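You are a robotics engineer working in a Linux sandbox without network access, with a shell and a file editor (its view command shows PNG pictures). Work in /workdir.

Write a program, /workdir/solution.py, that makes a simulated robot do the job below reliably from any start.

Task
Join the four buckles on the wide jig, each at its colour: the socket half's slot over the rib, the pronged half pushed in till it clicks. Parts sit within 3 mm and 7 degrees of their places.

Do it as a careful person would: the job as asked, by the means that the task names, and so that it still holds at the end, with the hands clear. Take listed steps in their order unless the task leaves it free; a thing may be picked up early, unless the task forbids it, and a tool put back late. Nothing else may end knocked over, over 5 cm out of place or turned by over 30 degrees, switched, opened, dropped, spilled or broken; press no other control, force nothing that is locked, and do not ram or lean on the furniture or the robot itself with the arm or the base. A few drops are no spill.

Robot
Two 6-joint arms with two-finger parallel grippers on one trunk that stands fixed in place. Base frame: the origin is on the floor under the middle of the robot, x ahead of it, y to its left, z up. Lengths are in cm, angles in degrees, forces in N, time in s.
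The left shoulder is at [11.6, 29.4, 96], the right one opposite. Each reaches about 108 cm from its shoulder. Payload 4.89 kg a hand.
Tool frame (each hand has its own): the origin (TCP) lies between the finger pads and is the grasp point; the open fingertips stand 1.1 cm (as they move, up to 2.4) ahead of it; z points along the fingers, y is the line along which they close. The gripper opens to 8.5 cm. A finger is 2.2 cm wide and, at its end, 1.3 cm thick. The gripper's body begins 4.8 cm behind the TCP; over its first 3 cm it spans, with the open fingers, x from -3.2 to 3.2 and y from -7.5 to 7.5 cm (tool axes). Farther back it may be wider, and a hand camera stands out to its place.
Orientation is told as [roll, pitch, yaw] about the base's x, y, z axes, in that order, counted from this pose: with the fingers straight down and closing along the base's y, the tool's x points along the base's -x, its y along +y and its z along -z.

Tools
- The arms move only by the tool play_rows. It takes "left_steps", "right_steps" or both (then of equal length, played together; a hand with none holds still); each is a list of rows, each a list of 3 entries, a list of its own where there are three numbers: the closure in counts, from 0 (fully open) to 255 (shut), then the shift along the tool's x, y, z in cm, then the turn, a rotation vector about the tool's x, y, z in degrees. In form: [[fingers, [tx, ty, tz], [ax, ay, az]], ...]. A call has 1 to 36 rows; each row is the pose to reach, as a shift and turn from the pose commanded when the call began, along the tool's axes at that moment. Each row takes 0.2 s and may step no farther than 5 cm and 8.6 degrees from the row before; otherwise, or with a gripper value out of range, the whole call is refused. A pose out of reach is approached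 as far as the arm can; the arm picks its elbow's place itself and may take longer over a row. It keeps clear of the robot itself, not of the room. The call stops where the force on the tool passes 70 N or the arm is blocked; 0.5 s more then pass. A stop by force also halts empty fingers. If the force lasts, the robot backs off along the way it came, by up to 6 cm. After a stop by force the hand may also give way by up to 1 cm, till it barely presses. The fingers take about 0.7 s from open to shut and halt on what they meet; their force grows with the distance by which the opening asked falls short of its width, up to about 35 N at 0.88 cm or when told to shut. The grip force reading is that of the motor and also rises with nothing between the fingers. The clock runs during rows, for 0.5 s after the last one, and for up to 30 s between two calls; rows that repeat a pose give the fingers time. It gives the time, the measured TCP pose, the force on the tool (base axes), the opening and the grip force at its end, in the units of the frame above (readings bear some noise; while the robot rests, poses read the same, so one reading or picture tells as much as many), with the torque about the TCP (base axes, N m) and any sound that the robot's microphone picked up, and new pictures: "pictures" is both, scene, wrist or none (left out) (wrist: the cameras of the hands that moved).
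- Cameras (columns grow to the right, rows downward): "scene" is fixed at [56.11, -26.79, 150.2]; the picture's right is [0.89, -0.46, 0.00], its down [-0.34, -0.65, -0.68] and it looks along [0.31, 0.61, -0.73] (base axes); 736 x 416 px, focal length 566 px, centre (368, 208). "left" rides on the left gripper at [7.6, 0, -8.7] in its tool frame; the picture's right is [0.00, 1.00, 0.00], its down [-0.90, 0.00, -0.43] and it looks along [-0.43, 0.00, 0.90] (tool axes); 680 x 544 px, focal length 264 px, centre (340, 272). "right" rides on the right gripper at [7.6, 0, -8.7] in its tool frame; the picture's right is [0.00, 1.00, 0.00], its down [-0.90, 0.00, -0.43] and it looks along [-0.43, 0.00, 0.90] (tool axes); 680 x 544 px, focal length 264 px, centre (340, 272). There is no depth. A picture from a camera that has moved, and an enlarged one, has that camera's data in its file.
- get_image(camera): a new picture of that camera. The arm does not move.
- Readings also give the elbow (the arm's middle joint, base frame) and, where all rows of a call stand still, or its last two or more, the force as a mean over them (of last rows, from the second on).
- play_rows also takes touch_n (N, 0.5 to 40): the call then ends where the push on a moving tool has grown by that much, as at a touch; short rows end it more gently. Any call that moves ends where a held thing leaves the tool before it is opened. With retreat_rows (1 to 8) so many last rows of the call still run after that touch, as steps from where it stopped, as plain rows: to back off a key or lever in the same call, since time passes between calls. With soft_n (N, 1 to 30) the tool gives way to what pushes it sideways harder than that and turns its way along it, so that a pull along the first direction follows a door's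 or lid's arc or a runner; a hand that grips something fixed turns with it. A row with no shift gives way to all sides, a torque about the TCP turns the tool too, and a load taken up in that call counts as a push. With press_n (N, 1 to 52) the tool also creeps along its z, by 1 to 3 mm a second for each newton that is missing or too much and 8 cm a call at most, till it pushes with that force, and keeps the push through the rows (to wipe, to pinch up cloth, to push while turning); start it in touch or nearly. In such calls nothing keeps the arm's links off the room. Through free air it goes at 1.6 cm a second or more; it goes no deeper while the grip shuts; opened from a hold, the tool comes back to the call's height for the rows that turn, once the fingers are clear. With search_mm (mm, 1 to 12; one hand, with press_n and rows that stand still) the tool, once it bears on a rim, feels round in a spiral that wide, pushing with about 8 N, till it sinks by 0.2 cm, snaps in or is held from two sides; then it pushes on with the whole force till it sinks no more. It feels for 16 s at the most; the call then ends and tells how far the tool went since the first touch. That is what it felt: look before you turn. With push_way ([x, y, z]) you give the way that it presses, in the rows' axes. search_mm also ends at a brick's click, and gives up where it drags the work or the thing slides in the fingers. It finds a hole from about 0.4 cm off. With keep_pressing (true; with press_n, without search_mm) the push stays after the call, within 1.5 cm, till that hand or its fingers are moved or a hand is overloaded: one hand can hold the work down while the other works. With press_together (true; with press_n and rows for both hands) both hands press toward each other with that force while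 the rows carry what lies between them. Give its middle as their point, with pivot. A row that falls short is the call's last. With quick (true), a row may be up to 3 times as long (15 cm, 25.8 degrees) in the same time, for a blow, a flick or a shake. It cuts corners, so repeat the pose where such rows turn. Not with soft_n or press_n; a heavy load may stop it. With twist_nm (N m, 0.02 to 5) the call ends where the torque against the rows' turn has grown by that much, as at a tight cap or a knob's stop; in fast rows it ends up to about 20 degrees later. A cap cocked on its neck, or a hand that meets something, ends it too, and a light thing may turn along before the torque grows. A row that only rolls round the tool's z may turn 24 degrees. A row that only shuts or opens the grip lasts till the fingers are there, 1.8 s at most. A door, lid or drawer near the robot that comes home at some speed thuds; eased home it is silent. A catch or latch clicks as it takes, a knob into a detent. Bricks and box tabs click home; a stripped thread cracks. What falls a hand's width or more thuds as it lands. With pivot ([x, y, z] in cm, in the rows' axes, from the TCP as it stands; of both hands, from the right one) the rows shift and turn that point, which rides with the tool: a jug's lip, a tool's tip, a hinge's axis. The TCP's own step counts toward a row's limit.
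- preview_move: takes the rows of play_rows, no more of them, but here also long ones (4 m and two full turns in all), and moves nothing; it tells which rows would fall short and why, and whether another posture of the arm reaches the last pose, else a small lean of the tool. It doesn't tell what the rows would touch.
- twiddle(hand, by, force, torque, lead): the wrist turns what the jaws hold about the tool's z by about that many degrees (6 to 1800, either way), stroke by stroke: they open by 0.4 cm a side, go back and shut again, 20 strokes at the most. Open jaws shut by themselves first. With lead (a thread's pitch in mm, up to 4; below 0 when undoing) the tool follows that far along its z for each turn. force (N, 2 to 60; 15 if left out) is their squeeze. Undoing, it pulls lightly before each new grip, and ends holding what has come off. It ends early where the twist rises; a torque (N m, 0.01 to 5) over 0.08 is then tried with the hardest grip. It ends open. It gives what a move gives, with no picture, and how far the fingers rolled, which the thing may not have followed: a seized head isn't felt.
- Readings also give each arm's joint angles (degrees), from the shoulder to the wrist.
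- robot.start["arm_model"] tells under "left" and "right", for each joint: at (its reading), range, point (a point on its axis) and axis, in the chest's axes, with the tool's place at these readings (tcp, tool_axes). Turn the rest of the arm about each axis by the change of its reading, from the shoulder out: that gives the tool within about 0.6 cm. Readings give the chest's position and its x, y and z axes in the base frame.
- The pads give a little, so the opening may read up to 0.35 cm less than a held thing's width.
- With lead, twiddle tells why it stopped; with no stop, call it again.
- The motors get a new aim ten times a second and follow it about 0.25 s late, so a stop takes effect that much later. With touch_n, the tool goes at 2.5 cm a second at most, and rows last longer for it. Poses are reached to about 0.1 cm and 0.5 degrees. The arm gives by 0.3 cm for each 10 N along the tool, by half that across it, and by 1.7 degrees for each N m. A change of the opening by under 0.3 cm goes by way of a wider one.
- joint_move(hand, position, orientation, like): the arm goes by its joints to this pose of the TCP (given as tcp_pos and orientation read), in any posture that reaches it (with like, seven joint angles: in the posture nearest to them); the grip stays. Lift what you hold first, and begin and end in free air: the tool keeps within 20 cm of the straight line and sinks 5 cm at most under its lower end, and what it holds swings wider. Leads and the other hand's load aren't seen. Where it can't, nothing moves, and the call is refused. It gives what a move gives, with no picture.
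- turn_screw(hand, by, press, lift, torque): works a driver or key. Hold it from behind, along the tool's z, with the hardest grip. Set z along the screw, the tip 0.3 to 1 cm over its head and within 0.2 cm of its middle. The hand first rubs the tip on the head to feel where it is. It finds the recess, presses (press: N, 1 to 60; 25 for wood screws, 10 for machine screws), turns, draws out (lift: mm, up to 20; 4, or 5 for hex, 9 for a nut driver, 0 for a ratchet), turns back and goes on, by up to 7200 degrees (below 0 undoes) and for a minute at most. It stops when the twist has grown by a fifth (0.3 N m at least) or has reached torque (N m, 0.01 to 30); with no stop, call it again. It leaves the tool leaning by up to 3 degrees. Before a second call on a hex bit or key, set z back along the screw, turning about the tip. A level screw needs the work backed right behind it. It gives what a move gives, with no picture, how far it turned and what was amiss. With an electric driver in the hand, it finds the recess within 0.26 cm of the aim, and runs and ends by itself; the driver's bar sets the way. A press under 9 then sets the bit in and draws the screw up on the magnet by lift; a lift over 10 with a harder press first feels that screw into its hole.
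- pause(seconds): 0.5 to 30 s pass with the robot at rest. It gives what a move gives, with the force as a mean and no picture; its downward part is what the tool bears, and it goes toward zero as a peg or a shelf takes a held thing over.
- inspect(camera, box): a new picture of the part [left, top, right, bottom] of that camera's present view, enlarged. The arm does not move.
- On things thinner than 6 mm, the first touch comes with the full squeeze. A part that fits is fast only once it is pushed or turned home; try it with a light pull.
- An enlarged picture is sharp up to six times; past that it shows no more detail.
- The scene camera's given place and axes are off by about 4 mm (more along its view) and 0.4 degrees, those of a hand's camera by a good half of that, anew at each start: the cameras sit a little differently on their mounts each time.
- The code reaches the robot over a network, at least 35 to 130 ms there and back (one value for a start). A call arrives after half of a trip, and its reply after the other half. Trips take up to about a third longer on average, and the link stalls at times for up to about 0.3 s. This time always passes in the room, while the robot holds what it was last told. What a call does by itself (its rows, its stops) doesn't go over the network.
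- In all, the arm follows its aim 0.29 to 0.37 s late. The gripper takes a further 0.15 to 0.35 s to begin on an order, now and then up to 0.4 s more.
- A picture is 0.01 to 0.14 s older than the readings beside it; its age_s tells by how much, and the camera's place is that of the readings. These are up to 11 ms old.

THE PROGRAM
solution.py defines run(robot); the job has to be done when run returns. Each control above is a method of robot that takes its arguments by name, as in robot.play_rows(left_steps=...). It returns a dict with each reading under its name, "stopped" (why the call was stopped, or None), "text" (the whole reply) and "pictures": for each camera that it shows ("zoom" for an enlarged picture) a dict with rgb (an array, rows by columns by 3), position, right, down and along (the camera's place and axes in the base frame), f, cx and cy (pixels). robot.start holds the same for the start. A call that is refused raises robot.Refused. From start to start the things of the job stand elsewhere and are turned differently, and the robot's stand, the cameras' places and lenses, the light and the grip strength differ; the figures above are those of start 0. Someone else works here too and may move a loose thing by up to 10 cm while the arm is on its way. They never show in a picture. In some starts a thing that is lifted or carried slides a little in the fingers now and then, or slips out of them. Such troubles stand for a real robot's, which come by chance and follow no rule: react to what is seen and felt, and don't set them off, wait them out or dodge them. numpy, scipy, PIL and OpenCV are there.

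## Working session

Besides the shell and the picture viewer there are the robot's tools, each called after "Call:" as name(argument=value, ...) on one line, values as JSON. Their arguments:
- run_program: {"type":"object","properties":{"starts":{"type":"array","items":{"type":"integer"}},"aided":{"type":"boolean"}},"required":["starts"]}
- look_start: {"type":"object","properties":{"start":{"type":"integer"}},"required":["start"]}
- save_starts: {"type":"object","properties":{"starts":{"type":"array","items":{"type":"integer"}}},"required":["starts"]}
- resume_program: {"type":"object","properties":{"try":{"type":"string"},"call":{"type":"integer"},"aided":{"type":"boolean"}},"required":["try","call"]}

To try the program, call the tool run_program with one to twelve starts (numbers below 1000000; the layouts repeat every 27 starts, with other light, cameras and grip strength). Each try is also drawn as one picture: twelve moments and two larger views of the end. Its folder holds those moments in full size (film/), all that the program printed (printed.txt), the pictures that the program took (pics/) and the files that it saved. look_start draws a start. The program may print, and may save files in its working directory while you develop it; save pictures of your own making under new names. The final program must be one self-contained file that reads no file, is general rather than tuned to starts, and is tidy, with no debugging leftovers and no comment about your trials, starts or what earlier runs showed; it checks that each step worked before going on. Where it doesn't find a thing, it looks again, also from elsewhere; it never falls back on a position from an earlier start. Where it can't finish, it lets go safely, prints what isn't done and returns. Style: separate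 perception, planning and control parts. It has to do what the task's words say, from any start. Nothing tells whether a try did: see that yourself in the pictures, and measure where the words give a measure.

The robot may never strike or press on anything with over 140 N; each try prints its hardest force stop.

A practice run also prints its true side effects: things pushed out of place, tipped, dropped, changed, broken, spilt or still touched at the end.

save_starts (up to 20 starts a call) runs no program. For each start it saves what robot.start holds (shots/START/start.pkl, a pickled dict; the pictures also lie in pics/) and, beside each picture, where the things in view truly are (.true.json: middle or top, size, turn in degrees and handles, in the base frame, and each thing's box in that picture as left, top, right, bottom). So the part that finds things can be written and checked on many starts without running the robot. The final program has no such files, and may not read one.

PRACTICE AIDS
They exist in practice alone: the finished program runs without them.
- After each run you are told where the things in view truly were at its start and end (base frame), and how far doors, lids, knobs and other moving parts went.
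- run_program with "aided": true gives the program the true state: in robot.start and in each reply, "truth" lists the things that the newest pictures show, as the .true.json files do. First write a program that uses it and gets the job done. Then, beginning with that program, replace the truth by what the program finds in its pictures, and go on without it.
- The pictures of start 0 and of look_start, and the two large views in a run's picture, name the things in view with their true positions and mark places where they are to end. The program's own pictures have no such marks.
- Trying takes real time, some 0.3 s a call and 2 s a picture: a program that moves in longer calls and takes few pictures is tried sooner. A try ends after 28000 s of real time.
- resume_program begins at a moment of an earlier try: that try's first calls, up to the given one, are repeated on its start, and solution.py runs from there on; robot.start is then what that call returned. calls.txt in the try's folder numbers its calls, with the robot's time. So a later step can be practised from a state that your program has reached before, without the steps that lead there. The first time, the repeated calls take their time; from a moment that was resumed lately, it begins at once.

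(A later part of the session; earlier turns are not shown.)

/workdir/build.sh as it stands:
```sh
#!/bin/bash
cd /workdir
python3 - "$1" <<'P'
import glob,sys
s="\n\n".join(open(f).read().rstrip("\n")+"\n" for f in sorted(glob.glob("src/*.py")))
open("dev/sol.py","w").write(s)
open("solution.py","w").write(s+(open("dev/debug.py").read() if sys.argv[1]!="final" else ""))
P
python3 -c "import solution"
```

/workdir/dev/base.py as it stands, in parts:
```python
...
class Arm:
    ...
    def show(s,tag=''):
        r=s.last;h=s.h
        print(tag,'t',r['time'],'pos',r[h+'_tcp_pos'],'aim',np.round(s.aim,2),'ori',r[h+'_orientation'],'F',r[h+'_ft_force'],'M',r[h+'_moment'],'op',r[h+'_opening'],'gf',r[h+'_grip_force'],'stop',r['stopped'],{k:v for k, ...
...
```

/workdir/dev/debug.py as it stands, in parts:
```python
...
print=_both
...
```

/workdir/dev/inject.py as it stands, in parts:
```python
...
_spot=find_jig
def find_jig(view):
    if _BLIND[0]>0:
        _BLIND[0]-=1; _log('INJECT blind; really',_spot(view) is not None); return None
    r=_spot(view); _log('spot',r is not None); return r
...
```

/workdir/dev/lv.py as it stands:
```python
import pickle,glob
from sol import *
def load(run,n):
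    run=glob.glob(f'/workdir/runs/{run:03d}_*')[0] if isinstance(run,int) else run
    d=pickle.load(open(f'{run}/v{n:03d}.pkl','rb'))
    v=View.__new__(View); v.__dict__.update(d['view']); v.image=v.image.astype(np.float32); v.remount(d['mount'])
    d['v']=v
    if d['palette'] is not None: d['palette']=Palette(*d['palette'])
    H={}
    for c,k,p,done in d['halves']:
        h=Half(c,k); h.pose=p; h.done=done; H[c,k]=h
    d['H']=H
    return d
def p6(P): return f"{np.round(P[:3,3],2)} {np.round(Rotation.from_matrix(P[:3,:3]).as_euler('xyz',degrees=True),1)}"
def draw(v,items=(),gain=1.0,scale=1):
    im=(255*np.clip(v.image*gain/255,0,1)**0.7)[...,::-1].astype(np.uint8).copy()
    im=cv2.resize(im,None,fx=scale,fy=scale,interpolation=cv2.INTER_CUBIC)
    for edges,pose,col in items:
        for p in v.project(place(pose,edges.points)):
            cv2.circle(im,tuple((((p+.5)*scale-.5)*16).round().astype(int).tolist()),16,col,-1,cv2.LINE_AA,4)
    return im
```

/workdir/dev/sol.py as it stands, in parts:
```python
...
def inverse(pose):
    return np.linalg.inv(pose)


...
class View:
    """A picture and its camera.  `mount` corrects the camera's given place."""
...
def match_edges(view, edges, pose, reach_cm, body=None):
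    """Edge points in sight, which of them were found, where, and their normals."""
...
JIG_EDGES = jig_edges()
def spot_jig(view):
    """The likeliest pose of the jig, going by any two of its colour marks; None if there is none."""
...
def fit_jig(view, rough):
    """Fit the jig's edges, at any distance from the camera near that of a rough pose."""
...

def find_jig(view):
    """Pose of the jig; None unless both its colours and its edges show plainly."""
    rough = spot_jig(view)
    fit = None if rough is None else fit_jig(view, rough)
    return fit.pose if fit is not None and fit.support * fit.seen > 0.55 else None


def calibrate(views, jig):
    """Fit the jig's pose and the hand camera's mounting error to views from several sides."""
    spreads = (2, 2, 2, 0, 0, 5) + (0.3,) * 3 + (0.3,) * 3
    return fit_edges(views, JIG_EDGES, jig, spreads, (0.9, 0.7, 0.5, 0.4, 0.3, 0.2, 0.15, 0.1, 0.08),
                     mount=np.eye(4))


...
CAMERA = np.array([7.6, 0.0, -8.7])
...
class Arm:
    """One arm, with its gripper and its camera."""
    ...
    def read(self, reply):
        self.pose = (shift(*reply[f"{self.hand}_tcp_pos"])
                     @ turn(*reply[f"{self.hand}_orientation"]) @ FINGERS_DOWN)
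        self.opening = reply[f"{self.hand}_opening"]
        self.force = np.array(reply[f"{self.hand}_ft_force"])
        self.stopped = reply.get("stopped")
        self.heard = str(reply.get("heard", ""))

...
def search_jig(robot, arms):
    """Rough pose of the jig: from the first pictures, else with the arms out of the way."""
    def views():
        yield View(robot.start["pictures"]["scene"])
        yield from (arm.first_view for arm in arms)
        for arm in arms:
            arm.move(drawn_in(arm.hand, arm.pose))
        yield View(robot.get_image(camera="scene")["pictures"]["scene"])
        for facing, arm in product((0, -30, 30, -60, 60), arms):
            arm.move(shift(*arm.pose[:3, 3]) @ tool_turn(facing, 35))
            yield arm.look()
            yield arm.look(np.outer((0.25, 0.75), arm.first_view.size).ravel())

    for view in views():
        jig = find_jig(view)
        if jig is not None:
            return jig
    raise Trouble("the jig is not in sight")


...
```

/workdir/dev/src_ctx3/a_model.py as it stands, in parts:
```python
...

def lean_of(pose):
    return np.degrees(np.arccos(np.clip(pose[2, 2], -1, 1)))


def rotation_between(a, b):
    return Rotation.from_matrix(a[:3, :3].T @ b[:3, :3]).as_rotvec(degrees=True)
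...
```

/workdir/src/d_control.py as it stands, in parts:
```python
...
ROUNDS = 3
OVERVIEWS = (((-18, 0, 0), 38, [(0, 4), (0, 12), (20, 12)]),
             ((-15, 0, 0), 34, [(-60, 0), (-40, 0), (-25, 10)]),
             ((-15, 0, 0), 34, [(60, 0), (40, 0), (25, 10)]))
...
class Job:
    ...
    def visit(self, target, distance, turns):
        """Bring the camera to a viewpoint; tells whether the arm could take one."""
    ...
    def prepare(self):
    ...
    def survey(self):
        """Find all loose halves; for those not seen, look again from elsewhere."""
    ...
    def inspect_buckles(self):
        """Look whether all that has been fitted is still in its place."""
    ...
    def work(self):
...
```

```bash
cd /workdir && python3 - <<'P'
p='src/b_perception.py'; s=open(p).read()
old=s[s.index("def find_jig("):s.index("def calibrate(")]
new='''def find_jig(view, least_support):
    """Pose of the jig; None unless its colours and this share of its edges show."""
    rough = spot_jig(view)
    fit = None if rough is None else fit_jig(view, rough)
    return fit.pose if fit is not None and fit.support > least_support and fit.seen > 0.6 else None


'''
s=s.replace(old,new)
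open(p,'w').write(s)
p='src/d_control.py'; s=open(p).read()
s=s.replace('''        jig = find_jig(view)
        if jig is not None:
            return jig''','''        jig = find_jig(view, least_support=0.78)
        if jig is not None:
            return jig''')
s=s.replace("                jig = find_jig(view)\n","                jig = find_jig(view, least_support=0.6)\n")
open(p,'w').write(s)
p='dev/inject.py'; s=open(p).read()
s=s.replace("def find_jig(view):","def find_jig(view,**k):").replace("_spot(view)","_spot(view,**k)")
open(p,'w').write(s)
P
./build.sh dev; sed -n '/^class Job/,$p' src/d_control.py | sed -n '/def clear_way/,$p'; python3 -m pyflakes dev/sol.py 2>&1 | head; cat dev/t12.py
```

```text
    def clear_way(self, half):
        """Lay aside the loose half that keeps this one from being taken home."""
        hindrance = self.planner.hindrance(half)
        plan = None if hindrance is None else self.approach(hindrance, self.planner.detour)
        if plan is None:
            raise Trouble("there is no way to grasp it")
        self.take(hindrance, plan)

    def advance(self, half):
        """Take a half home, or to a better spot, or make room for it."""
        plan = self.approach(half, self.planner.plan)
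        if plan is None:
            self.clear_way(half)
        else:
            self.take(half, plan)

    def let_go(self):
        """Set down whatever is held where the hand is, and lift the hand clear."""
        if self.held is not None and self.arm.opening > self.arm.asked + SQUEEZE / 2:
            self.arm.move(above(self.arm.pose, -self.height(self.held_pose())), 0.2, touch_n=3)
        self.held = None
        self.arm.set_opening(min(FULLY_OPEN, self.arm.opening + RELEASE_PLAY))
        self.rise()

    # ---- the whole job ---------------------------------------------------------------

    def is_due(self, half):
        """Whether a half is loose and in sight, and its socket, if it needs one, is seated."""
        ready = half.kind == "socket" or self.sockets[half.colour].done
        return ready and not half.done and half.pose is not None

    def fit(self, half):
        for _ in range(ATTEMPTS):
            if not self.is_due(half):
                return
            try:
                self.advance(half)
            except Trouble as trouble:
                print(f"{half.name}: {trouble}")
                self.let_go()
                self.inspect_buckles()
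                self.survey()

    def inspect_buckles(self):
        """Look whether all that has been fitted is still in its place."""
        seated = [socket for socket in self.sockets.values() if socket.placed]
        if seated and self.visit(*JIG_VIEW):
            for socket in seated:
                pair = [half for half in self.halves if half.colour == socket.colour and half.placed]
                view = self.arm.look_at(np.vstack([half.corners(half.home(self.jig), 1.0) for half in pair]))
                for half in pair:
                    self.check_fitted(half, view)

    def work(self):
        self.prepare()
        for _ in range(ROUNDS):
            self.survey()
            for half in self.halves:
                self.fit(half)
            self.inspect_buckles()
            if all(half.done for half in self.halves):
                return


def run(robot):
    job = Job(robot)
    try:
        job.work()
    except (Trouble, robot.Refused) as trouble:
        print(f"Stopping: {trouble}")
        if job.arm is not None:
            job.let_go()
    missing = [half.name for half in job.halves if not half.done]
    print("Not fitted: " + ", ".join(missing) if missing else "All four buckles are joined.")
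python3.13: No module named pyflakes
import pickle,time,sys,os
os.environ['OMP_NUM_THREADS']='1'; os.environ['OPENBLAS_NUM_THREADS']='1'
from sol import *
from multiprocessing import Pool
L=pickle.load(open('layouts.pkl','rb'))
def outline(h,pose): return place(pose,sample_edges(sides(rectangle(*h.extent),0),0.3).points)
def trial(seed):
    rng=np.random.default_rng(seed); i=list(L)[rng.integers(len(L))]; l=L[i]
    jig=l['jig']; hand=min(ARM_BASE,key=lambda h:np.linalg.norm(ARM_BASE[h]-jig[:3,3]))
    sp=Workspace(hand,jig,Table((-35,4.8,-38,30),inside((-35,7,-37,30),TABLE_GRID)))
    H=[Half(c,k) for k in('socket','pronged') for c in LANE]
    for h in H: h.pose=l['parts'][h.colour,h.kind]
    k=rng.integers(8)
    for h in H[:k]: h.pose=h.home(jig); h.done=True
    h=H[k]; mid=place(h.pose,h.middle)*[1,1,0]; p0=h.pose
    for _ in range(200):
        a=rng.uniform(0,2*np.pi); r=rng.uniform(3,10)
        pose=shift(r*np.cos(a),r*np.sin(a))@shift(*mid)@turn(yaw=rng.uniform(-30,30))@shift(*-mid)@p0
        o=outline(h,pose); oj=place(inverse(jig),o)
        if not inside((-35,3,-37,30),oj).all() or distance_outside(PLATE,oj).min()<0.1: continue
        if any(distance_outside(g.extent,place(inverse(g.pose),o)).min()<0.1 for g in H if g is not h): continue
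        break
    h.pose=pose
    pl=Planner(sp,H,[]); p=pl.plan(h)
    m=place(inverse(jig)@pose,h.middle)
    near=min(distance_outside(g.extent,place(inverse(g.pose),o)).min() for g in H if g is not h)
    return (p is not None, p is not None and p.final, i,hand,h.name,m[:2].round(1).tolist(),round(yaw_of(inverse(jig)@pose)),'plate',round(distance_outside(PLATE,oj).min(),1),'nb',round(near,1),seed)
if __name__=='__main__':
    R=Pool(os.cpu_count()).map(trial,range(int(sys.argv[1])))
    print(np.mean([r[0] for r in R]),np.mean([r[1] for r in R]))
    for r in R:
        if not r[0]: print(*r[2:])
```

```bash
cd /workdir/dev && cat > t20.py <<'P'
import os
os.environ['OMP_NUM_THREADS']='1'
from lv import *
import sol,time
class R: pass
M=[0]; f=sol.sample
def g(im,px): M[0]=max(M[0],len(px)); return f(im,px)
sol.sample=g
out=[]
for s in sorted(int(x) for x in os.listdir('../shots')):
    r=R(); r.start=pickle.load(open(f'../shots/{s}/start.pkl','rb'))
    for n,v in [('scene',View(r.start['pictures']['scene']))]+[(h,Arm(r,h).first_view) for h in('left','right')]:
        M[0]=0; t=time.time(); sol.spot_jig(v); out.append((M[0],s,n,round(time.time()-t,2)))
for run in sorted(glob.glob('/workdir/runs/01[47]_*')):
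    for n in range(1,6):
        if os.path.exists(f'{run}/v{n:03d}.pkl'):
            d=load(run,n)
            if d['who'] in('views','overlook_jig'):
                M[0]=0; t=time.time(); sol.spot_jig(d['v']); out.append((M[0],run[-12:],d['who'],round(time.time()-t,2)))
print(sorted(out,key=lambda o:-o[0])[:12]); print(sorted(out,key=lambda o:-o[3])[:5])
P
python3 t20.py
```

```text
[(866, '/014_start27', 'views', 0.12), (674, '/014_start40', 'views', 0.1), (605, 0, 'right', 0.14), (549, 8, 'left', 0.1), (527, 8, 'right', 0.12), (330, 0, 'left', 0.1), (234, 235, 'left', 0.07), (205, '/014_start37', 'overlook_jig', 0.07), (179, 235, 'right', 0.08), (177, '017_start324', 'views', 0.08), (167, '017_start304', 'overlook_jig', 0.07), (161, 224, 'left', 0.07)]
[(605, 0, 'right', 0.14), (527, 8, 'right', 0.12), (866, '/014_start27', 'views', 0.12), (330, 0, 'left', 0.1), (549, 8, 'left', 0.1)]
```

```bash
cd /workdir && python3 - <<'P'
p='src/d_control.py'; s=open(p).read()
old=s[s.index("    def work(self):"):s.index("def run(robot):")]
new='''    def work(self):
        self.prepare()
        for _ in range(ROUNDS):
            self.survey()
            for half in self.halves:
                self.fit(half)
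            self.inspect_buckles()
            if all(half.done for half in self.halves):
                break
        self.visit(*OVERVIEWS[0])


'''
s=s.replace(old,new)
open(p,'w').write(s)
P
./build.sh final && python3 - <<'P'
import ast,re,collections
src=open('/workdir/solution.py').read(); t=ast.parse(src)
names=set()
for n in ast.walk(t):
    if isinstance(n,(ast.FunctionDef,ast.ClassDef)): names.add(n.name)
    elif isinstance(n,ast.Name) and isinstance(n.ctx,ast.Store): names.add(n.id)
    elif isinstance(n,ast.Attribute) and isinstance(n.ctx,ast.Store): names.add(n.attr)
    elif isinstance(n,ast.alias): names.add(n.asname or n.name)
    elif isinstance(n,ast.arg): names.add(n.arg)
used=collections.Counter([n.id for n in ast.walk(t) if isinstance(n,ast.Name) and isinstance(n.ctx,ast.Load)]+[n.attr for n in ast.walk(t) if isinstance(n,ast.Attribute) and isinstance(n.ctx,ast.Load)])
print('unused',[n for n in names if not used[n]])
for f in ast.walk(t):
    if isinstance(f,ast.FunctionDef):
        loads={n.id for n in ast.walk(f) if isinstance(n,ast.Name) and isinstance(n.ctx,ast.Load)}
        st={n.id for n in ast.walk(f) if isinstance(n,ast.Name) and isinstance(n.ctx,ast.Store)}|{a.arg for a in f.args.args}
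        u=st-loads-{'_','self'}
        if u: print(f.name,u)
print(len(src.splitlines()),'lines; longest',max(map(len,src.splitlines())))
print(re.findall(r'open\(|pickle|truth|import .*',src))
P
grep -n "#" solution.py | grep -v "# ====\|# ----"
```

```text
unused ['run', '_', 'lean_of', '__init__']
1470 lines; longest 109
['import namedtuple', 'import lru_cache', 'import combinations, product', 'import cv2', 'import numpy as np', 'import gaussian_filter1d', 'import Rotation']
17:# Geometry
84:# The things of the job and the gripper
86:# The jig's frame lies on the table under the line of ribs; x points from the plate's front
87:# to the colour marks.  A half's frame lies on its underside, x the way it is pushed in: at
88:# the slot's middle for a socket, at the shoulder that meets the socket for a pronged half.
103:# An edge point's wall is the height of the outer face below it, or minus that of the one above.
257:# Perception
740:# Planning
827:        # The instruction card may rise right behind the jig, leaning back.
832:            # A wall may rise from a side of the table unless the arm itself comes from there.
1031:# Control
```

```bash
cd /workdir && python3 - <<'P'
p='src/a_model.py'; s=open(p).read()
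f='''def lean_of(pose):
    return np.degrees(np.arccos(np.clip(pose[2, 2], -1, 1)))


'''
assert f in s
open(p,'w').write(s.replace(f,''))
open('dev/lv.py','a').write(f.rstrip()+"\n")
P
./build.sh final && md5sum solution.py && cp solution.py dev/final_v1.py && tail -15 solution.py
```

```text
028eb6edad7a3805515c23eb59dc5e54  solution.py
            if all(half.done for half in self.halves):
                break
        self.visit(*OVERVIEWS[0])


def run(robot):
    job = Job(robot)
    try:
        job.work()
    except (Trouble, robot.Refused) as trouble:
        print(f"Stopping: {trouble}")
        if job.arm is not None:
            job.let_go()
    missing = [half.name for half in job.halves if not half.done]
    print("Not fitted: " + ", ".join(missing) if missing else "All four buckles are joined.")
```

Call:
run_program(starts=[400,401,402,403,404,405,406,407,408,409,410,411])

```text
start 400: the program ran to its end; ended at 315 s after 171 calls; force stops 0; side effects: none; picture: runs/019_start400/film.png
truly, at the start (base frame, cm): buckle socket half middle [75.2, -35.7, 74.6], turned -124.0 degrees; buckle socket half middle [86.1, -14.8, 74.6], turned -154.0 degrees; buckle socket half middle [69.9, -46.9, 74.6], turned -126.0 degrees; buckle socket half middle [83.2, -24.7, 74.6], turned -151.0 degrees; buckle prong half middle [73.1, -18.5, 74.6], turned -140.0 degrees; buckle prong half middle [62.0, -38.3, 74.6], turned -172.0 degrees; buckle prong half middle [97.9, -15.5, 74.6], turned -141.0 degrees; buckle prong half middle [71.4, -25.9, 74.6], turned -139.0 degrees; large lock shell middle [55.6, -60.9, 76.4], turned -135.0 degrees; large lock plunger middle [49.3, -54.5, 76.1], turned -135.0 degrees; large lock shell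 middle [50.3, -66.2, 76.4], turned -135.0 degrees; large lock spring middle [47.1, -62.9, 75.7], turned -135.0 degrees; large lock plunger middle [44.0, -59.8, 76.1], turned -135.0 degrees; lock parts board middle [47.1, -62.9, 75.6], turned -135.0 degrees; large lock shell middle [45.0, -71.5, 76.4], turned -135.0 degrees; large lock spring middle [41.8, -68.2, 75.7], turned -135.0 degrees
truly, at the end (base frame, cm): buckle socket half middle [100.9, -32.5, 75.6], turned -135.0 degrees; buckle socket half middle [95.9, -37.2, 75.6], turned -135.0 degrees; buckle socket half middle [90.6, -42.2, 75.6], turned -135.0 degrees; buckle socket half middle [85.1, -47.6, 75.6], turned -135.0 degrees; buckle prong half middle [99.2, -30.9, 75.6], turned -135.0 degrees; buckle prong half middle [94.3, -35.6, 75.6], turned -135.0 degrees; buckle prong half middle [89.0, -40.6, 75.6], turned -135.0 degrees; buckle prong half middle [83.4, -45.9, 75.6], turned -135.0 degrees
black socket half: it is no longer where it was seen
All four buckles are joined.

start 401: the program ran to its end; ended at 311 s after 170 calls; force stops 0; side effects: none; picture: runs/019_start401/film.png
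truly, at the start (base frame, cm): buckle socket half middle [77.8, -31.6, 74.6], turned -118.0 degrees; buckle socket half middle [94.7, -15.5, 74.6], turned -153.0 degrees; buckle socket half middle [71.2, -37.8, 74.6], turned -140.0 degrees; buckle socket half middle [87.7, -25.9, 74.6], turned -157.0 degrees; buckle prong half middle [78.8, -21.7, 74.6], turned -107.0 degrees; buckle prong half middle [62.1, -43.2, 74.6], turned -153.0 degrees; buckle prong half middle [88.7, -8.2, 74.6], turned -123.0 degrees; buckle prong half middle [71.3, -24.8, 74.6], turned -132.0 degrees; large lock shell middle [55.6, -60.9, 76.4], turned -135.0 degrees; large lock spring middle [52.4, -57.6, 75.7], turned -135.0 degrees; large lock plunger middle [49.3, -54.5, 76.1], turned -135.0 degrees; large lock shell middle [50.3, -66.2, 76.4], turned -135.0 degrees; large lock spring middle [47.1, -62.9, 75.7], turned -135.0 degrees; large lock plunger middle [44.0, -59.8, 76.1], turned -135.0 degrees; lock parts board middle [47.1, -62.9, 75.6], turned -135.0 degrees; large lock shell middle [45.0, -71.5, 76.4], turned -135.0 degrees
truly, at the end (base frame, cm): buckle socket half middle [100.8, -32.5, 75.6], turned -135.0 degrees; buckle socket half middle [96.0, -37.2, 75.6], turned -135.0 degrees; buckle socket half middle [90.7, -42.2, 75.6], turned -135.0 degrees; buckle socket half middle [85.0, -47.6, 75.6], turned -135.0 degrees; buckle prong half middle [99.2, -30.9, 75.6], turned -135.0 degrees; buckle prong half middle [94.3, -35.6, 75.6], turned -135.0 degrees; buckle prong half middle [89.1, -40.5, 75.6], turned -135.0 degrees; buckle prong half middle [83.4, -46.0, 75.6], turned -135.0 degrees; leaflet middle [106.1, -54.1, 87.3], turned -129.0 degrees
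All four buckles are joined.

start 402: the program ran to its end; ended at 6504 s after 1603 calls; force stops 0; side effects: none; picture: runs/019_start402/film.png
truly, at the start (base frame, cm): buckle socket half middle [79.4, -34.4, 74.6], turned -153.0 degrees; buckle socket half middle [103.1, -21.4, 74.6], turned -132.0 degrees; buckle socket half middle [71.4, -37.9, 74.6], turned -134.0 degrees; buckle socket half middle [87.2, -24.4, 74.6], turned -132.0 degrees; buckle prong half middle [88.0, -16.1, 74.6], turned -127.0 degrees; buckle prong half middle [64.9, -42.5, 74.6], turned -104.0 degrees; buckle prong half middle [91.6, -7.9, 74.6], turned -114.0 degrees; buckle prong half middle [74.5, -24.4, 74.6], turned -141.0 degrees; large lock plunger middle [49.3, -54.5, 76.1], turned -135.0 degrees; large lock spring middle [52.4, -57.6, 75.7], turned -135.0 degrees; large lock shell middle [55.6, -60.9, 76.4], turned -135.0 degrees; large lock plunger middle [44.0, -59.8, 76.1], turned -135.0 degrees; large lock spring middle [47.1, -62.9, 75.7], turned -135.0 degrees; lock parts board middle [47.1, -62.9, 75.6], turned -135.0 degrees; large lock shell middle [50.3, -66.2, 76.4], turned -135.0 degrees; large lock plunger middle [38.7, -65.1, 76.1], turned -135.0 degrees
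truly, at the end (base frame, cm): buckle socket half middle [79.4, -34.4, 74.6], turned -153.0 degrees; buckle socket half middle [103.1, -21.4, 74.6], turned -132.0 degrees; buckle socket half middle [71.4, -37.9, 74.6], turned -134.0 degrees; buckle socket half middle [87.2, -24.4, 74.6], turned -132.0 degrees; buckle prong half middle [88.0, -16.1, 74.6], turned -127.0 degrees; buckle prong half middle [64.9, -42.5, 74.6], turned -104.0 degrees; buckle prong half middle [91.6, -7.9, 74.6], turned -114.0 degrees; buckle prong half middle [74.5, -24.4, 74.6], turned -141.0 degrees; leaflet middle [107.0, -53.2, 87.3], turned -124.0 degrees
way down
blue socket half: it does not lie still
blue socket half: the fingers met something on their way down
blue socket half: it does not lie still
blue socket half: it does not lie still
blue socket half: it does not lie still
blue socket half: it does not lie still
blue socket half: it does not lie still
black socket half: it does not lie still
black socket half: it does not lie still
black socket half: it does not lie still
black socket half: it does not lie still
black socket half: it does not lie still
black socket half: it does not lie still
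black socket half: it does not lie still
black socket half: it does not lie still
orange socket half: it does not lie still
orange socket half: it does not lie still
orange socket half: it does not lie still
orange socket half: it does not lie still
orange socket half: it does not lie still
orange socket half: it does not lie still
orange socket half: it does not lie still
orange socket half: it does not lie still
red socket half: it does not lie still
red socket half: it does not lie still
red socket half: it does not lie still
red socket half: it does not lie still
red socket half: it does not lie still
red socket half: it does not lie still
red socket half: it does not lie still
red socket half: it does not lie still
blue socket half: the fingers met something on their way down
blue socket half: the fingers met something on their way down
blue socket half: it does not lie still
blue socket half: it does not lie still
blue socket half: the fingers met something on their way down
blue socket half: it does not lie still
blue socket half: it does not lie still
blue socket half: it does not lie still
black socket half: it does not lie still
black socket half: it does not lie still
black socket half: it does not lie still
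black socket half: it does not lie still
black socket half: it does not lie still
black socket half: it does not lie still
black socket half: it does not lie still
black socket half: it does not lie still
orange socket half: it does not lie still
orange socket half: it does not lie still
orange socket half: it does not lie still
orange socket half: it does not lie still
orange socket half: it does not lie still
orange socket half: it does not lie still
orange socket half: it does not lie still
orange socket half: it does not lie still
Not fitted: red socket half, blue socket half, black socket half, orange socket half, red pronged half, blue pronged half, black pronged half, orange pronged half

start 403: the program ran to its end; ended at 374 s after 209 calls; force stops 0; side effects: none; picture: runs/019_start403/film.png
truly, at the start (base frame, cm): buckle socket half middle [68.4, -38.2, 74.6], turned -131.0 degrees; buckle socket half middle [95.5, -28.8, 74.6], turned -100.0 degrees; buckle socket half middle [68.7, -57.1, 74.6], turned -119.0 degrees; buckle socket half middle [76.4, -31.2, 74.6], turned -119.0 degrees; buckle prong half middle [69.9, -25.9, 74.6], turned -169.0 degrees; buckle prong half middle [61.7, -48.5, 74.6], turned -136.0 degrees; buckle prong half middle [93.3, -19.7, 74.6], turned -143.0 degrees; buckle prong half middle [62.5, -31.6, 74.6], turned -147.0 degrees; large lock plunger middle [42.2, -61.6, 76.1], turned -135.0 degrees; large lock spring middle [45.3, -64.7, 75.7], turned -135.0 degrees; large lock shell middle [48.6, -68.0, 76.4], turned -135.0 degrees; large lock plunger middle [36.9, -66.9, 76.1], turned -135.0 degrees; large lock spring middle [40.0, -70.0, 75.7], turned -135.0 degrees; large lock shell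 middle [43.3, -73.3, 76.4], turned -135.0 degrees; lock parts board middle [40.0, -70.0, 75.6], turned -135.0 degrees; large lock plunger middle [31.6, -72.2, 76.1], turned -135.0 degrees
truly, at the end (base frame, cm): buckle socket half middle [93.8, -39.6, 75.6], turned -135.0 degrees; buckle socket half middle [88.8, -44.3, 75.6], turned -135.0 degrees; buckle socket half middle [83.7, -49.2, 75.6], turned -135.0 degrees; buckle socket half middle [78.0, -54.6, 75.6], turned -135.0 degrees; buckle prong half middle [92.1, -38.0, 75.6], turned -135.0 degrees; buckle prong half middle [87.2, -42.7, 75.6], turned -135.0 degrees; buckle prong half middle [82.0, -47.6, 75.6], turned -135.0 degrees; buckle prong half middle [76.4, -53.0, 75.6], turned -135.0 degrees; leaflet middle [101.5, -56.5, 87.3], turned -144.0 degrees
All four buckles are joined.

start 404: the program ran to its end; ended at 333 s after 183 calls; force stops 0; side effects: none; picture: runs/019_start404/film.png
truly, at the start (base frame, cm): buckle socket half middle [72.7, -36.5, 74.6], turned -112.0 degrees; buckle socket half middle [96.9, -14.7, 74.6], turned -127.0 degrees; buckle socket half middle [74.1, -48.8, 74.6], turned -126.0 degrees; buckle socket half middle [83.7, -27.3, 74.6], turned -116.0 degrees; buckle prong half middle [90.3, -21.4, 74.6], turned -128.0 degrees; buckle prong half middle [61.0, -40.8, 74.6], turned -177.0 degrees; buckle prong half middle [90.5, -8.5, 74.6], turned -151.0 degrees; buckle prong half middle [72.5, -26.3, 74.6], turned -129.0 degrees; large lock plunger middle [49.3, -54.5, 76.1], turned -135.0 degrees; large lock plunger middle [44.0, -59.8, 76.1], turned -135.0 degrees; large lock shell middle [55.6, -60.9, 76.4], turned -135.0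 degrees; lock parts board middle [47.1, -62.9, 75.6], turned -135.0 degrees; large lock plunger middle [38.7, -65.1, 76.1], turned -135.0 degrees; large lock shell middle [50.3, -66.2, 76.4], turned -135.0 degrees; large lock spring middle [41.8, -68.2, 75.7], turned -135.0 degrees; large lock shell middle [45.0, -71.5, 76.4], turned -135.0 degrees
truly, at the end (base frame, cm): buckle socket half middle [100.8, -32.5, 75.6], turned -135.0 degrees; buckle socket half middle [95.9, -37.3, 75.6], turned -135.0 degrees; buckle socket half middle [90.7, -42.2, 75.6], turned -135.0 degrees; buckle socket half middle [85.1, -47.5, 75.6], turned -135.0 degrees; buckle prong half middle [99.2, -30.9, 75.6], turned -135.0 degrees; buckle prong half middle [94.3, -35.7, 75.6], turned -135.0 degrees; buckle prong half middle [89.1, -40.5, 75.6], turned -135.0 degrees; buckle prong half middle [83.5, -45.9, 75.6], turned -135.0 degrees; leaflet middle [109.3, -49.4, 87.3], turned -125.0 degrees
blue socket half: it is no longer where it was seen
All four buckles are joined.

start 405: the program ran to its end; ended at 324 s after 194 calls; force stops 0; side effects: none; picture: runs/019_start405/film.png
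truly, at the start (base frame, cm): buckle socket half middle [80.4, 24.3, 74.6], turned -75.0 degrees; buckle socket half middle [82.1, 44.1, 74.6], turned -74.0 degrees; buckle socket half middle [86.1, 5.3, 74.6], turned -53.0 degrees; buckle socket half middle [79.9, 32.7, 74.6], turned -113.0 degrees; buckle prong half middle [70.1, 30.8, 74.6], turned -87.0 degrees; buckle prong half middle [80.1, 16.1, 74.6], turned -108.0 degrees; buckle prong half middle [74.4, 51.4, 74.6], turned -85.0 degrees; buckle prong half middle [69.6, 22.7, 74.6], turned -106.0 degrees; large lock plunger middle [73.4, -13.7, 76.1], turned -90.0 degrees; large lock plunger middle [73.4, -21.2, 76.1], turned -90.0 degrees; large lock shell middle [82.4, -13.7, 76.4], turned -90.0 degrees; large lock plunger middle [73.4, -28.7, 76.1], turned -90.0 degrees; lock parts board middle [77.8, -21.2, 75.6], turned -90.0 degrees; large lock shell middle [82.4, -21.2, 76.4], turned -90.0 degrees; large lock shell middle [82.4, -28.7, 76.4], turned -90.0 degrees
truly, at the end (base frame, cm): buckle socket half middle [94.3, 38.2, 75.6], turned -90.0 degrees; buckle socket half middle [94.2, 31.4, 75.6], turned -90.0 degrees; buckle socket half middle [94.0, 24.2, 75.6], turned -90.0 degrees; buckle socket half middle [93.8, 16.4, 75.6], turned -90.0 degrees; buckle prong half middle [92.0, 38.2, 75.6], turned -90.0 degrees; buckle prong half middle [91.9, 31.4, 75.6], turned -90.0 degrees; buckle prong half middle [91.7, 24.2, 75.6], turned -90.0 degrees; buckle prong half middle [91.5, 16.4, 75.6], turned -90.0 degrees; leaflet middle [109.4, 29.4, 87.3], turned -93.0 degrees; large lock plunger middle [73.4, -13.7, 76.1], turned -90.0 degrees; large lock plunger middle [73.4, -21.2, 76.1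], turned -90.0 degrees; large lock plunger middle [73.4, -28.7, 76.1], turned -90.0 degrees
All four buckles are joined.

start 406: the program ran to its end; ended at 366 s after 191 calls; force stops 0; side effects: none; picture: runs/019_start406/film.png
truly, at the start (base frame, cm): buckle socket half middle [78.2, -34.2, 74.6], turned -121.0 degrees; buckle socket half middle [101.5, -20.5, 74.6], turned -151.0 degrees; buckle socket half middle [72.7, -48.5, 74.6], turned -164.0 degrees; buckle socket half middle [87.1, -26.8, 74.6], turned -136.0 degrees; buckle prong half middle [78.8, -22.3, 74.6], turned -161.0 degrees; buckle prong half middle [61.5, -33.7, 74.6], turned -170.0 degrees; buckle prong half middle [89.5, -8.1, 74.6], turned -155.0 degrees; buckle prong half middle [67.6, -24.9, 74.6], turned -135.0 degrees; large lock plunger middle [49.3, -54.5, 76.1], turned -135.0 degrees; large lock plunger middle [44.0, -59.8, 76.1], turned -135.0 degrees; large lock shell middle [55.6, -60.9, 76.4], turned -135.0 degrees; large lock spring middle [47.1, -62.9, 75.7], turned -135.0 degrees; large lock shell middle [50.3, -66.2, 76.4], turned -135.0 degrees; lock parts board middle [47.1, -62.9, 75.6], turned -135.0 degrees; large lock plunger middle [38.7, -65.1, 76.1], turned -135.0 degrees; large lock spring middle [41.8, -68.2, 75.7], turned -135.0 degrees
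truly, at the end (base frame, cm): buckle socket half middle [100.8, -32.5, 75.6], turned -135.0 degrees; buckle socket half middle [95.9, -37.3, 75.6], turned -135.0 degrees; buckle socket half middle [90.7, -42.2, 75.6], turned -135.0 degrees; buckle socket half middle [85.0, -47.6, 75.6], turned -135.0 degrees; buckle prong half middle [99.2, -30.8, 75.6], turned -135.0 degrees; buckle prong half middle [94.2, -35.7, 75.6], turned -135.0 degrees; buckle prong half middle [89.1, -40.5, 75.6], turned -135.0 degrees; buckle prong half middle [83.4, -46.0, 75.6], turned -135.0 degrees
All four buckles are joined.

start 407: the program ran to its end; ended at 352 s after 197 calls; force stops 0; side effects: none; picture: runs/019_start407/film.png
truly, at the start (base frame, cm): buckle socket half middle [76.9, -32.9, 74.6], turned -129.0 degrees; buckle socket half middle [96.7, -25.0, 74.6], turned -121.0 degrees; buckle socket half middle [72.0, -56.6, 74.6], turned -103.0 degrees; buckle socket half middle [82.9, -27.5, 74.6], turned -135.0 degrees; buckle prong half middle [78.6, -21.5, 74.6], turned -128.0 degrees; buckle prong half middle [59.5, -36.2, 74.6], turned -174.0 degrees; buckle prong half middle [92.4, -13.9, 74.6], turned -106.0 degrees; buckle prong half middle [69.9, -27.9, 74.6], turned -167.0 degrees; large lock plunger middle [45.7, -58.1, 76.1], turned -135.0 degrees; large lock spring middle [48.9, -61.2, 75.7], turned -135.0 degrees; large lock shell middle [52.1, -64.4, 76.4], turned -135.0 degrees; large lock plunger middle [40.4, -63.4, 76.1], turned -135.0 degrees; large lock spring middle [43.6, -66.5, 75.7], turned -135.0 degrees; large lock shell middle [46.8, -69.7, 76.4], turned -135.0 degrees; lock parts board middle [43.6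, -66.5, 75.6], turned -135.0 degrees; large lock plunger middle [35.1, -68.7, 76.1], turned -135.0 degrees
truly, at the end (base frame, cm): buckle socket half middle [97.3, -36.0, 75.6], turned -135.0 degrees; buckle socket half middle [92.4, -40.7, 75.6], turned -135.0 degrees; buckle socket half middle [87.2, -45.7, 75.6], turned -135.0 degrees; buckle socket half middle [81.5, -51.2, 75.6], turned -135.0 degrees; buckle prong half middle [95.7, -34.4, 75.6], turned -135.0 degrees; buckle prong half middle [90.8, -39.1, 75.6], turned -135.0 degrees; buckle prong half middle [85.6, -44.1, 75.6], turned -135.0 degrees; buckle prong half middle [79.8, -49.5, 75.6], turned -135.0 degrees; leaflet middle [99.5, -56.4, 87.3], turned -141.0 degrees
All four buckles are joined.

start 408: the program ran to its end; ended at 344 s after 191 calls; force stops 0; side effects: none; picture: runs/019_start408/film.png
truly, at the start (base frame, cm): buckle socket half middle [77.5, 22.2, 74.6], turned -90.0 degrees; buckle socket half middle [78.1, 47.7, 74.6], turned -57.0 degrees; buckle socket half middle [90.7, 4.5, 74.6], turned -99.0 degrees; buckle socket half middle [79.7, 34.3, 74.6], turned -83.0 degrees; buckle prong half middle [70.5, 33.4, 74.6], turned -96.0 degrees; buckle prong half middle [77.1, 8.7, 74.6], turned -119.0 degrees; buckle prong half middle [67.0, 41.2, 74.6], turned -80.0 degrees; buckle prong half middle [66.5, 24.5, 74.6], turned -95.0 degrees; large lock plunger middle [73.4, -13.7, 76.1], turned -90.0 degrees; large lock spring middle [77.8, -13.7, 75.7], turned -90.0 degrees; large lock plunger middle [73.4, -21.2, 76.1], turned -90.0 degrees; large lock shell middle [82.4, -13.7, 76.4], turned -90.0 degrees; lock parts board middle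 [77.8, -21.2, 75.6], turned -90.0 degrees; large lock plunger middle [73.4, -28.7, 76.1], turned -90.0 degrees; large lock shell middle [82.4, -21.2, 76.4], turned -90.0 degrees
truly, at the end (base frame, cm): buckle socket half middle [94.3, 38.2, 75.6], turned -89.0 degrees; buckle socket half middle [94.2, 31.5, 75.6], turned -90.0 degrees; buckle socket half middle [93.9, 24.3, 75.6], turned -90.0 degrees; buckle socket half middle [93.8, 16.5, 75.6], turned -90.0 degrees; buckle prong half middle [92.0, 38.2, 75.6], turned -89.0 degrees; buckle prong half middle [91.9, 31.5, 75.6], turned -90.0 degrees; buckle prong half middle [91.7, 24.3, 75.6], turned -90.0 degrees; buckle prong half middle [91.5, 16.5, 75.6], turned -90.0 degrees; large lock plunger middle [73.4, -13.7, 76.1], turned -90.0 degrees; large lock plunger middle [73.4, -21.2, 76.1], turned -90.0 degrees; large lock plunger middle [73.4, -28.7, 76.1], turned -90.0 degrees; leaflet middle [113.6, 31.5, 87.3], turned -91.0 degrees
black socket half: it is not between the fingers
blue pronged half: it is not between the fingers
All four buckles are joined.

start 409: the program ran to its end; ended at 466 s after 229 calls; force stops 0; side effects: none; picture: runs/019_start409/film.png
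truly, at the start (base frame, cm): buckle socket half middle [80.2, -31.1, 74.6], turned -119.0 degrees; buckle socket half middle [91.9, -19.2, 74.6], turned -142.0 degrees; buckle socket half middle [70.1, -46.0, 74.6], turned -156.0 degrees; buckle socket half middle [83.3, -23.5, 74.6], turned -132.0 degrees; buckle prong half middle [76.7, -19.9, 74.6], turned -140.0 degrees; buckle prong half middle [61.0, -34.9, 74.6], turned -167.0 degrees; buckle prong half middle [98.1, -10.2, 74.6], turned -165.0 degrees; buckle prong half middle [71.3, -26.6, 74.6], turned -114.0 degrees; large lock plunger middle [49.3, -54.5, 76.1], turned -135.0 degrees; large lock plunger middle [44.0, -59.8, 76.1], turned -135.0 degrees; large lock shell middle [55.6, -60.9, 76.4], turned -135.0 degrees; large lock spring middle [47.1, -62.9, 75.7], turned -135.0 degrees; lock parts board middle [47.1, -62.9, 75.6], turned -135.0 degrees; large lock shell middle [50.3, -66.2, 76.4], turned -135.0 degrees; large lock plunger middle [38.7, -65.1, 76.1], turned -135.0 degrees; large lock spring middle [41.8, -68.2, 75.7], turned -135.0 degrees
truly, at the end (base frame, cm): buckle socket half middle [100.8, -32.5, 75.6], turned -135.0 degrees; buckle socket half middle [95.9, -37.2, 75.6], turned -135.0 degrees; buckle socket half middle [90.7, -42.2, 75.6], turned -135.0 degrees; buckle socket half middle [85.1, -47.6, 75.6], turned -135.0 degrees; buckle prong half middle [99.2, -30.9, 75.6], turned -135.0 degrees; buckle prong half middle [94.3, -35.6, 75.6], turned -135.0 degrees; buckle prong half middle [89.1, -40.6, 75.6], turned -135.0 degrees; buckle prong half middle [83.4, -45.9, 75.6], turned -135.0 degrees; leaflet middle [106.3, -53.6, 87.3], turned -135.0 degrees
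blue socket half: it is no longer where it was seen
orange socket half: it is not between the fingers
black pronged half: it is not between the fingers
All four buckles are joined.

start 410: the program ran to its end; ended at 419 s after 223 calls; force stops 0; side effects: none; picture: runs/019_start410/film.png
truly, at the start (base frame, cm): buckle socket half middle [74.7, -31.7, 74.6], turned -109.0 degrees; buckle socket half middle [93.0, -14.4, 74.6], turned -132.0 degrees; buckle socket half middle [68.4, -43.7, 74.6], turned -164.0 degrees; buckle socket half middle [85.2, -23.1, 74.6], turned -123.0 degrees; buckle prong half middle [76.5, -17.2, 74.6], turned -150.0 degrees; buckle prong half middle [62.0, -38.5, 74.6], turned -127.0 degrees; buckle prong half middle [81.7, -12.0, 74.6], turned -119.0 degrees; buckle prong half middle [71.7, -22.9, 74.6], turned -135.0 degrees; large lock plunger middle [49.3, -54.5, 76.1], turned -135.0 degrees; large lock spring middle [52.4, -57.6, 75.7], turned -135.0 degrees; large lock plunger middle [44.0, -59.8, 76.1], turned -135.0 degrees; large lock shell middle [55.6, -60.9, 76.4], turned -135.0 degrees; large lock spring middle [47.1, -62.9, 75.7], turned -135.0 degrees; large lock shell middle [50.3, -66.2, 76.4], turned -135.0 degrees; lock parts board middle [47.1, -62.9, 75.6], turned -135.0 degrees; large lock plunger middle [38.7, -65.1, 76.1], turned -135.0 degrees
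truly, at the end (base frame, cm): buckle socket half middle [100.8, -32.5, 75.6], turned -135.0 degrees; buckle socket half middle [95.9, -37.3, 75.6], turned -135.0 degrees; buckle socket half middle [90.7, -42.2, 75.6], turned -135.0 degrees; buckle socket half middle [85.1, -47.5, 75.6], turned -135.0 degrees; buckle prong half middle [99.2, -30.9, 75.6], turned -135.0 degrees; buckle prong half middle [94.3, -35.6, 75.6], turned -135.0 degrees; buckle prong half middle [89.0, -40.6, 75.6], turned -135.0 degrees; buckle prong half middle [83.5, -45.9, 75.6], turned -135.0 degrees; leaflet middle [107.4, -51.9, 87.3], turned -134.0 degrees
blue socket half: it is no longer where it was seen
blue socket half: it is not between the fingers
black pronged half: it is not between the fingers
All four buckles are joined.

start 411: the program ran to its end; ended at 443 s after 219 calls; force stops 0; side effects: none; picture: runs/019_start411/film.png
truly, at the start (base frame, cm): buckle socket half middle [76.2, -28.5, 74.6], turned -158.0 degrees; buckle socket half middle [92.2, -19.9, 74.6], turned -114.0 degrees; buckle socket half middle [74.2, -50.6, 74.6], turned -120.0 degrees; buckle socket half middle [86.1, -24.2, 74.6], turned -123.0 degrees; buckle prong half middle [77.7, -18.2, 74.6], turned -107.0 degrees; buckle prong half middle [64.4, -43.2, 74.6], turned -128.0 degrees; buckle prong half middle [93.7, -10.2, 74.6], turned -150.0 degrees; buckle prong half middle [68.7, -24.2, 74.6], turned -134.0 degrees; large lock shell middle [55.6, -60.9, 76.4], turned -135.0 degrees; large lock shell middle [50.3, -66.2, 76.4], turned -135.0 degrees; large lock plunger middle [49.3, -54.5, 76.1], turned -135.0 degrees; large lock plunger middle [44.0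, -59.8, 76.1], turned -135.0 degrees; lock parts board middle [47.1, -62.9, 75.6], turned -135.0 degrees; large lock shell middle [45.0, -71.5, 76.4], turned -135.0 degrees; large lock plunger middle [38.7, -65.1, 76.1], turned -135.0 degrees; leaflet middle [69.8, -85.6, 87.3], turned -135.0 degrees
truly, at the end (base frame, cm): buckle socket half middle [100.9, -32.5, 75.6], turned -135.0 degrees; buckle socket half middle [96.0, -37.2, 75.6], turned -135.0 degrees; buckle socket half middle [90.6, -42.2, 75.6], turned -135.0 degrees; buckle socket half middle [85.1, -47.5, 75.6], turned -135.0 degrees; buckle prong half middle [99.2, -30.8, 75.6], turned -135.0 degrees; buckle prong half middle [94.3, -35.6, 75.6], turned -135.0 degrees; buckle prong half middle [89.0, -40.6, 75.6], turned -135.0 degrees; buckle prong half middle [83.5, -45.9, 75.6], turned -135.0 degrees
black socket half: it is no longer where it was seen
black socket half: the arm was stopped: stopped in row 10 (right hand): the held thing left the tool; the commanded pose is now the measured one
black pronged half: it is not between the fingers
All four buckles are joined.
```

```bash
cd /workdir/runs/019_start402 && ls pics | head -40; head -30 calls.txt | cut -c1-160; head -12 printed.txt; cat pics/$(ls pics | grep json | sed -n 4p)
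```

```text
000_left.json
000_left.png
000_right.json
000_right.png
000_scene.json
000_scene.png
004_right.json
004_right.png
006_right.json
006_right.png
009_right.json
009_right.png
011_right.json
011_right.png
014_right.json
014_right.png
018_zoom.json
018_zoom.png
019_zoom.json
019_zoom.png
023_zoom.json
023_zoom.png
026_zoom.json
026_zoom.png
034_zoom.json
034_zoom.png
035_zoom.json
035_zoom.png
039_zoom.json
039_zoom.png
042_zoom.json
042_zoom.png
044_zoom.json
044_zoom.png
052_zoom.json
052_zoom.png
053_zoom.json
053_zoom.png
057_zoom.json
057_zoom.png
1 2.6 s play_rows
2 5.1 s play_rows
3 5.2 s get_image
4 8.1 s play_rows
5 8.2 s get_image
6 11.4 s play_rows
7 11.4 s get_image
8 16.4 s play_rows
9 16.4 s get_image
10 21.2 s play_rows
11 21.3 s get_image
12 27.1 s play_rows
13 29.2 s play_rows
14 29.3 s inspect
15 29.4 s inspect
16 53.0 s play_rows
17 54.7 s play_rows
18 54.8 s inspect
19 60.6 s play_rows
20 60.6 s inspect
21 67.2 s play_rows
22 68.9 s play_rows
23 70.2 s play_rows
24 75.2 s play_rows
25 77.2 s play_rows
26 77.2 s inspect
27 77.3 s inspect
28 91.0 s play_rows
29 92.8 s play_rows
30 92.9 s inspect
red socket half: the fingers met something on their way down
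red socket half: the fingers met something on their way down
red socket half: the fingers met something on their way down
red socket half: the fingers met something on their way down
red socket half: the fingers met something on their way down
red socket half: the fingers met something on their way down
red socket half: it does not lie still
red socket half: it does not lie still
blue socket half: the fingers met something on their way down
blue socket half: the fingers met something on their way down
blue socket half: it does not lie still
blue socket half: it does not lie still
{"position": [71.3, -19.63, 110.03], "right": [0.6984, 0.7156, -0.0044], "down": [0.6255, -0.6073, 0.4897], "along": [0.3477, -0.3448, -0.8719], "f": 263.7, "cx": 340.0, "cy": 272.0, "age_s": 0.115}
```

View /workdir/runs/019_start402/film.png

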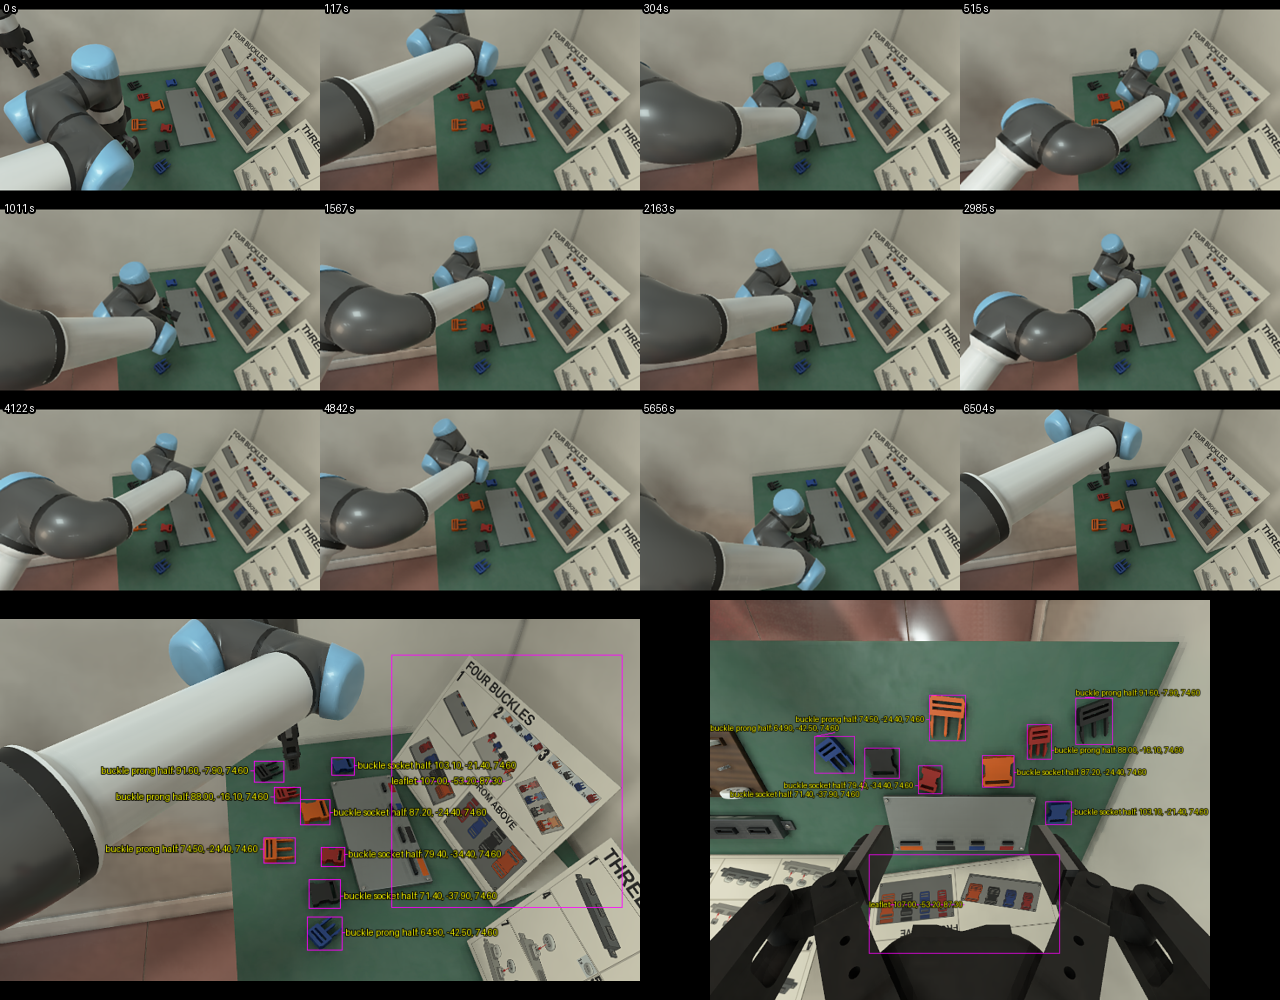

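Call:
save_starts(starts=[402])

```text
shots/402: start.pkl, pics/000_scene.true.json, pics/000_right.true.json, pics/000_left.true.json
```

```bash
cd /workdir/dev && cat > rp.py <<'P'
from lv import *
import json,os
from PIL import Image
L=pickle.load(open('layouts.pkl','rb'))
def pic(path):
    d=json.load(open(path+'.json')); d['rgb']=np.array(Image.open(path+'.png').convert('RGB')); return d
NOM=np.eye(4); NOM[:3,3]=CAMERA
def calib_views(run):
    """the overview and calibration views of a run, from its saved pictures"""
    st=int(run.split('start')[1]); names=sorted(p[:-5] for p in glob.glob(run+'/pics/*.json') if 'true' not in p)
    names=[n for n in names if not os.path.basename(n).startswith('000')]
    k=next(i for i,n in enumerate(names) if i+1<len(names) and n.endswith('zoom') and names[i+1].endswith('zoom'))
    names=names[:k]; hand=names[-1].split('_')[-1]
    names=[n for n in names if n.endswith(hand)][-5:]
    return st,hand,names
P
cat > t21.py <<'P'
from rp import *
class R: pass
run='/workdir/runs/019_start402'
st,hand,names=calib_views(run); r=R(); r.start=pickle.load(open(f'../shots/{st}/start.pkl','rb')); arm=Arm(r,hand)
def mk():
    V=[]
    for n in names:
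        p=pic(n); tool=View(p).given@inverse(arm.camera); V.append(View(p,tool,8.52))
    return V
V=mk(); true=L[st%27]['jig']; print('true',p6(true)); print(p6(arm.camera),arm.first_view.focal)
j0=find_jig(V[0],0.6); print('overview',p6(j0))
for v in V:
    r_=spot_jig(v); f=None if r_ is None else fit_jig(v,r_); print('  single',f and (p6(f.pose),f.support,f.seen))
fit,m=calibrate(V,j0); print('calib',p6(fit.pose),fit.support,fit.seen,'mount',p6(m))
print([round(float(match_edges(v,JIG_EDGES,fit.pose,0.035)[1].sum()/match_edges(v,JIG_EDGES,fit.pose,0.035)[0].sum()),2) for v in V])
ims=[draw(v,[(JIG_EDGES,fit.pose,(255,0,255))]) for v in V]; ims.append(ims[0]*0)
cv2.imwrite('m1.png',np.vstack([np.hstack(ims[:3]),np.hstack(ims[3:])]))
V=mk(); fit,m=calibrate(V,true); print('from true',p6(fit.pose),fit.support,fit.seen,'mount',p6(m))
P
sleep 20; python3 t21.py
```

```text
true [ 94.05 -41.12  74.  ] [  0.   0. -45.]
[ 7.51 -0.07 -8.7 ] [-25.4   0.1  89.9] 263.7
overview [ 93.79 -40.52  73.97] [  0.    0.  -45.1]
  single ('[ 93.79 -40.52  73.97] [  0.    0.  -45.1]', np.float64(0.9961089494163424), np.float64(0.9661654135338346))
  single ('[ 93.91 -40.75  73.96] [  0.    0.  -44.8]', np.float64(1.0), np.float64(1.0))
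  single ('[ 94.44 -40.79  73.97] [  0.    0.  -44.9]', np.float64(1.0), np.float64(0.6954887218045113))
  single ('[ 93.74 -41.16  73.93] [  0.    0.  -44.7]', np.float64(1.0), np.float64(0.6954887218045113))
  single ('[ 94.34 -41.42  74.24] [  0.    0.  -44.9]', np.float64(1.0), np.float64(0.9699248120300752))
calib [ 94.27 -41.    72.15] [  0.    0.  -44.8] 0.8846815834767642 0.8736842105263158 mount [ 0.01 -0.68  1.74] [-0.3 -0.  -0. ]
[0.91, 1.0, 1.0, 1.0, 0.58]
from true [ 94.14 -41.1   74.01] [  0.    0.  -44.9] 0.9808861859252823 0.8654135338345864 mount [-0.02  0.29  0.14] [-0.3 -0.1  0.1]
```

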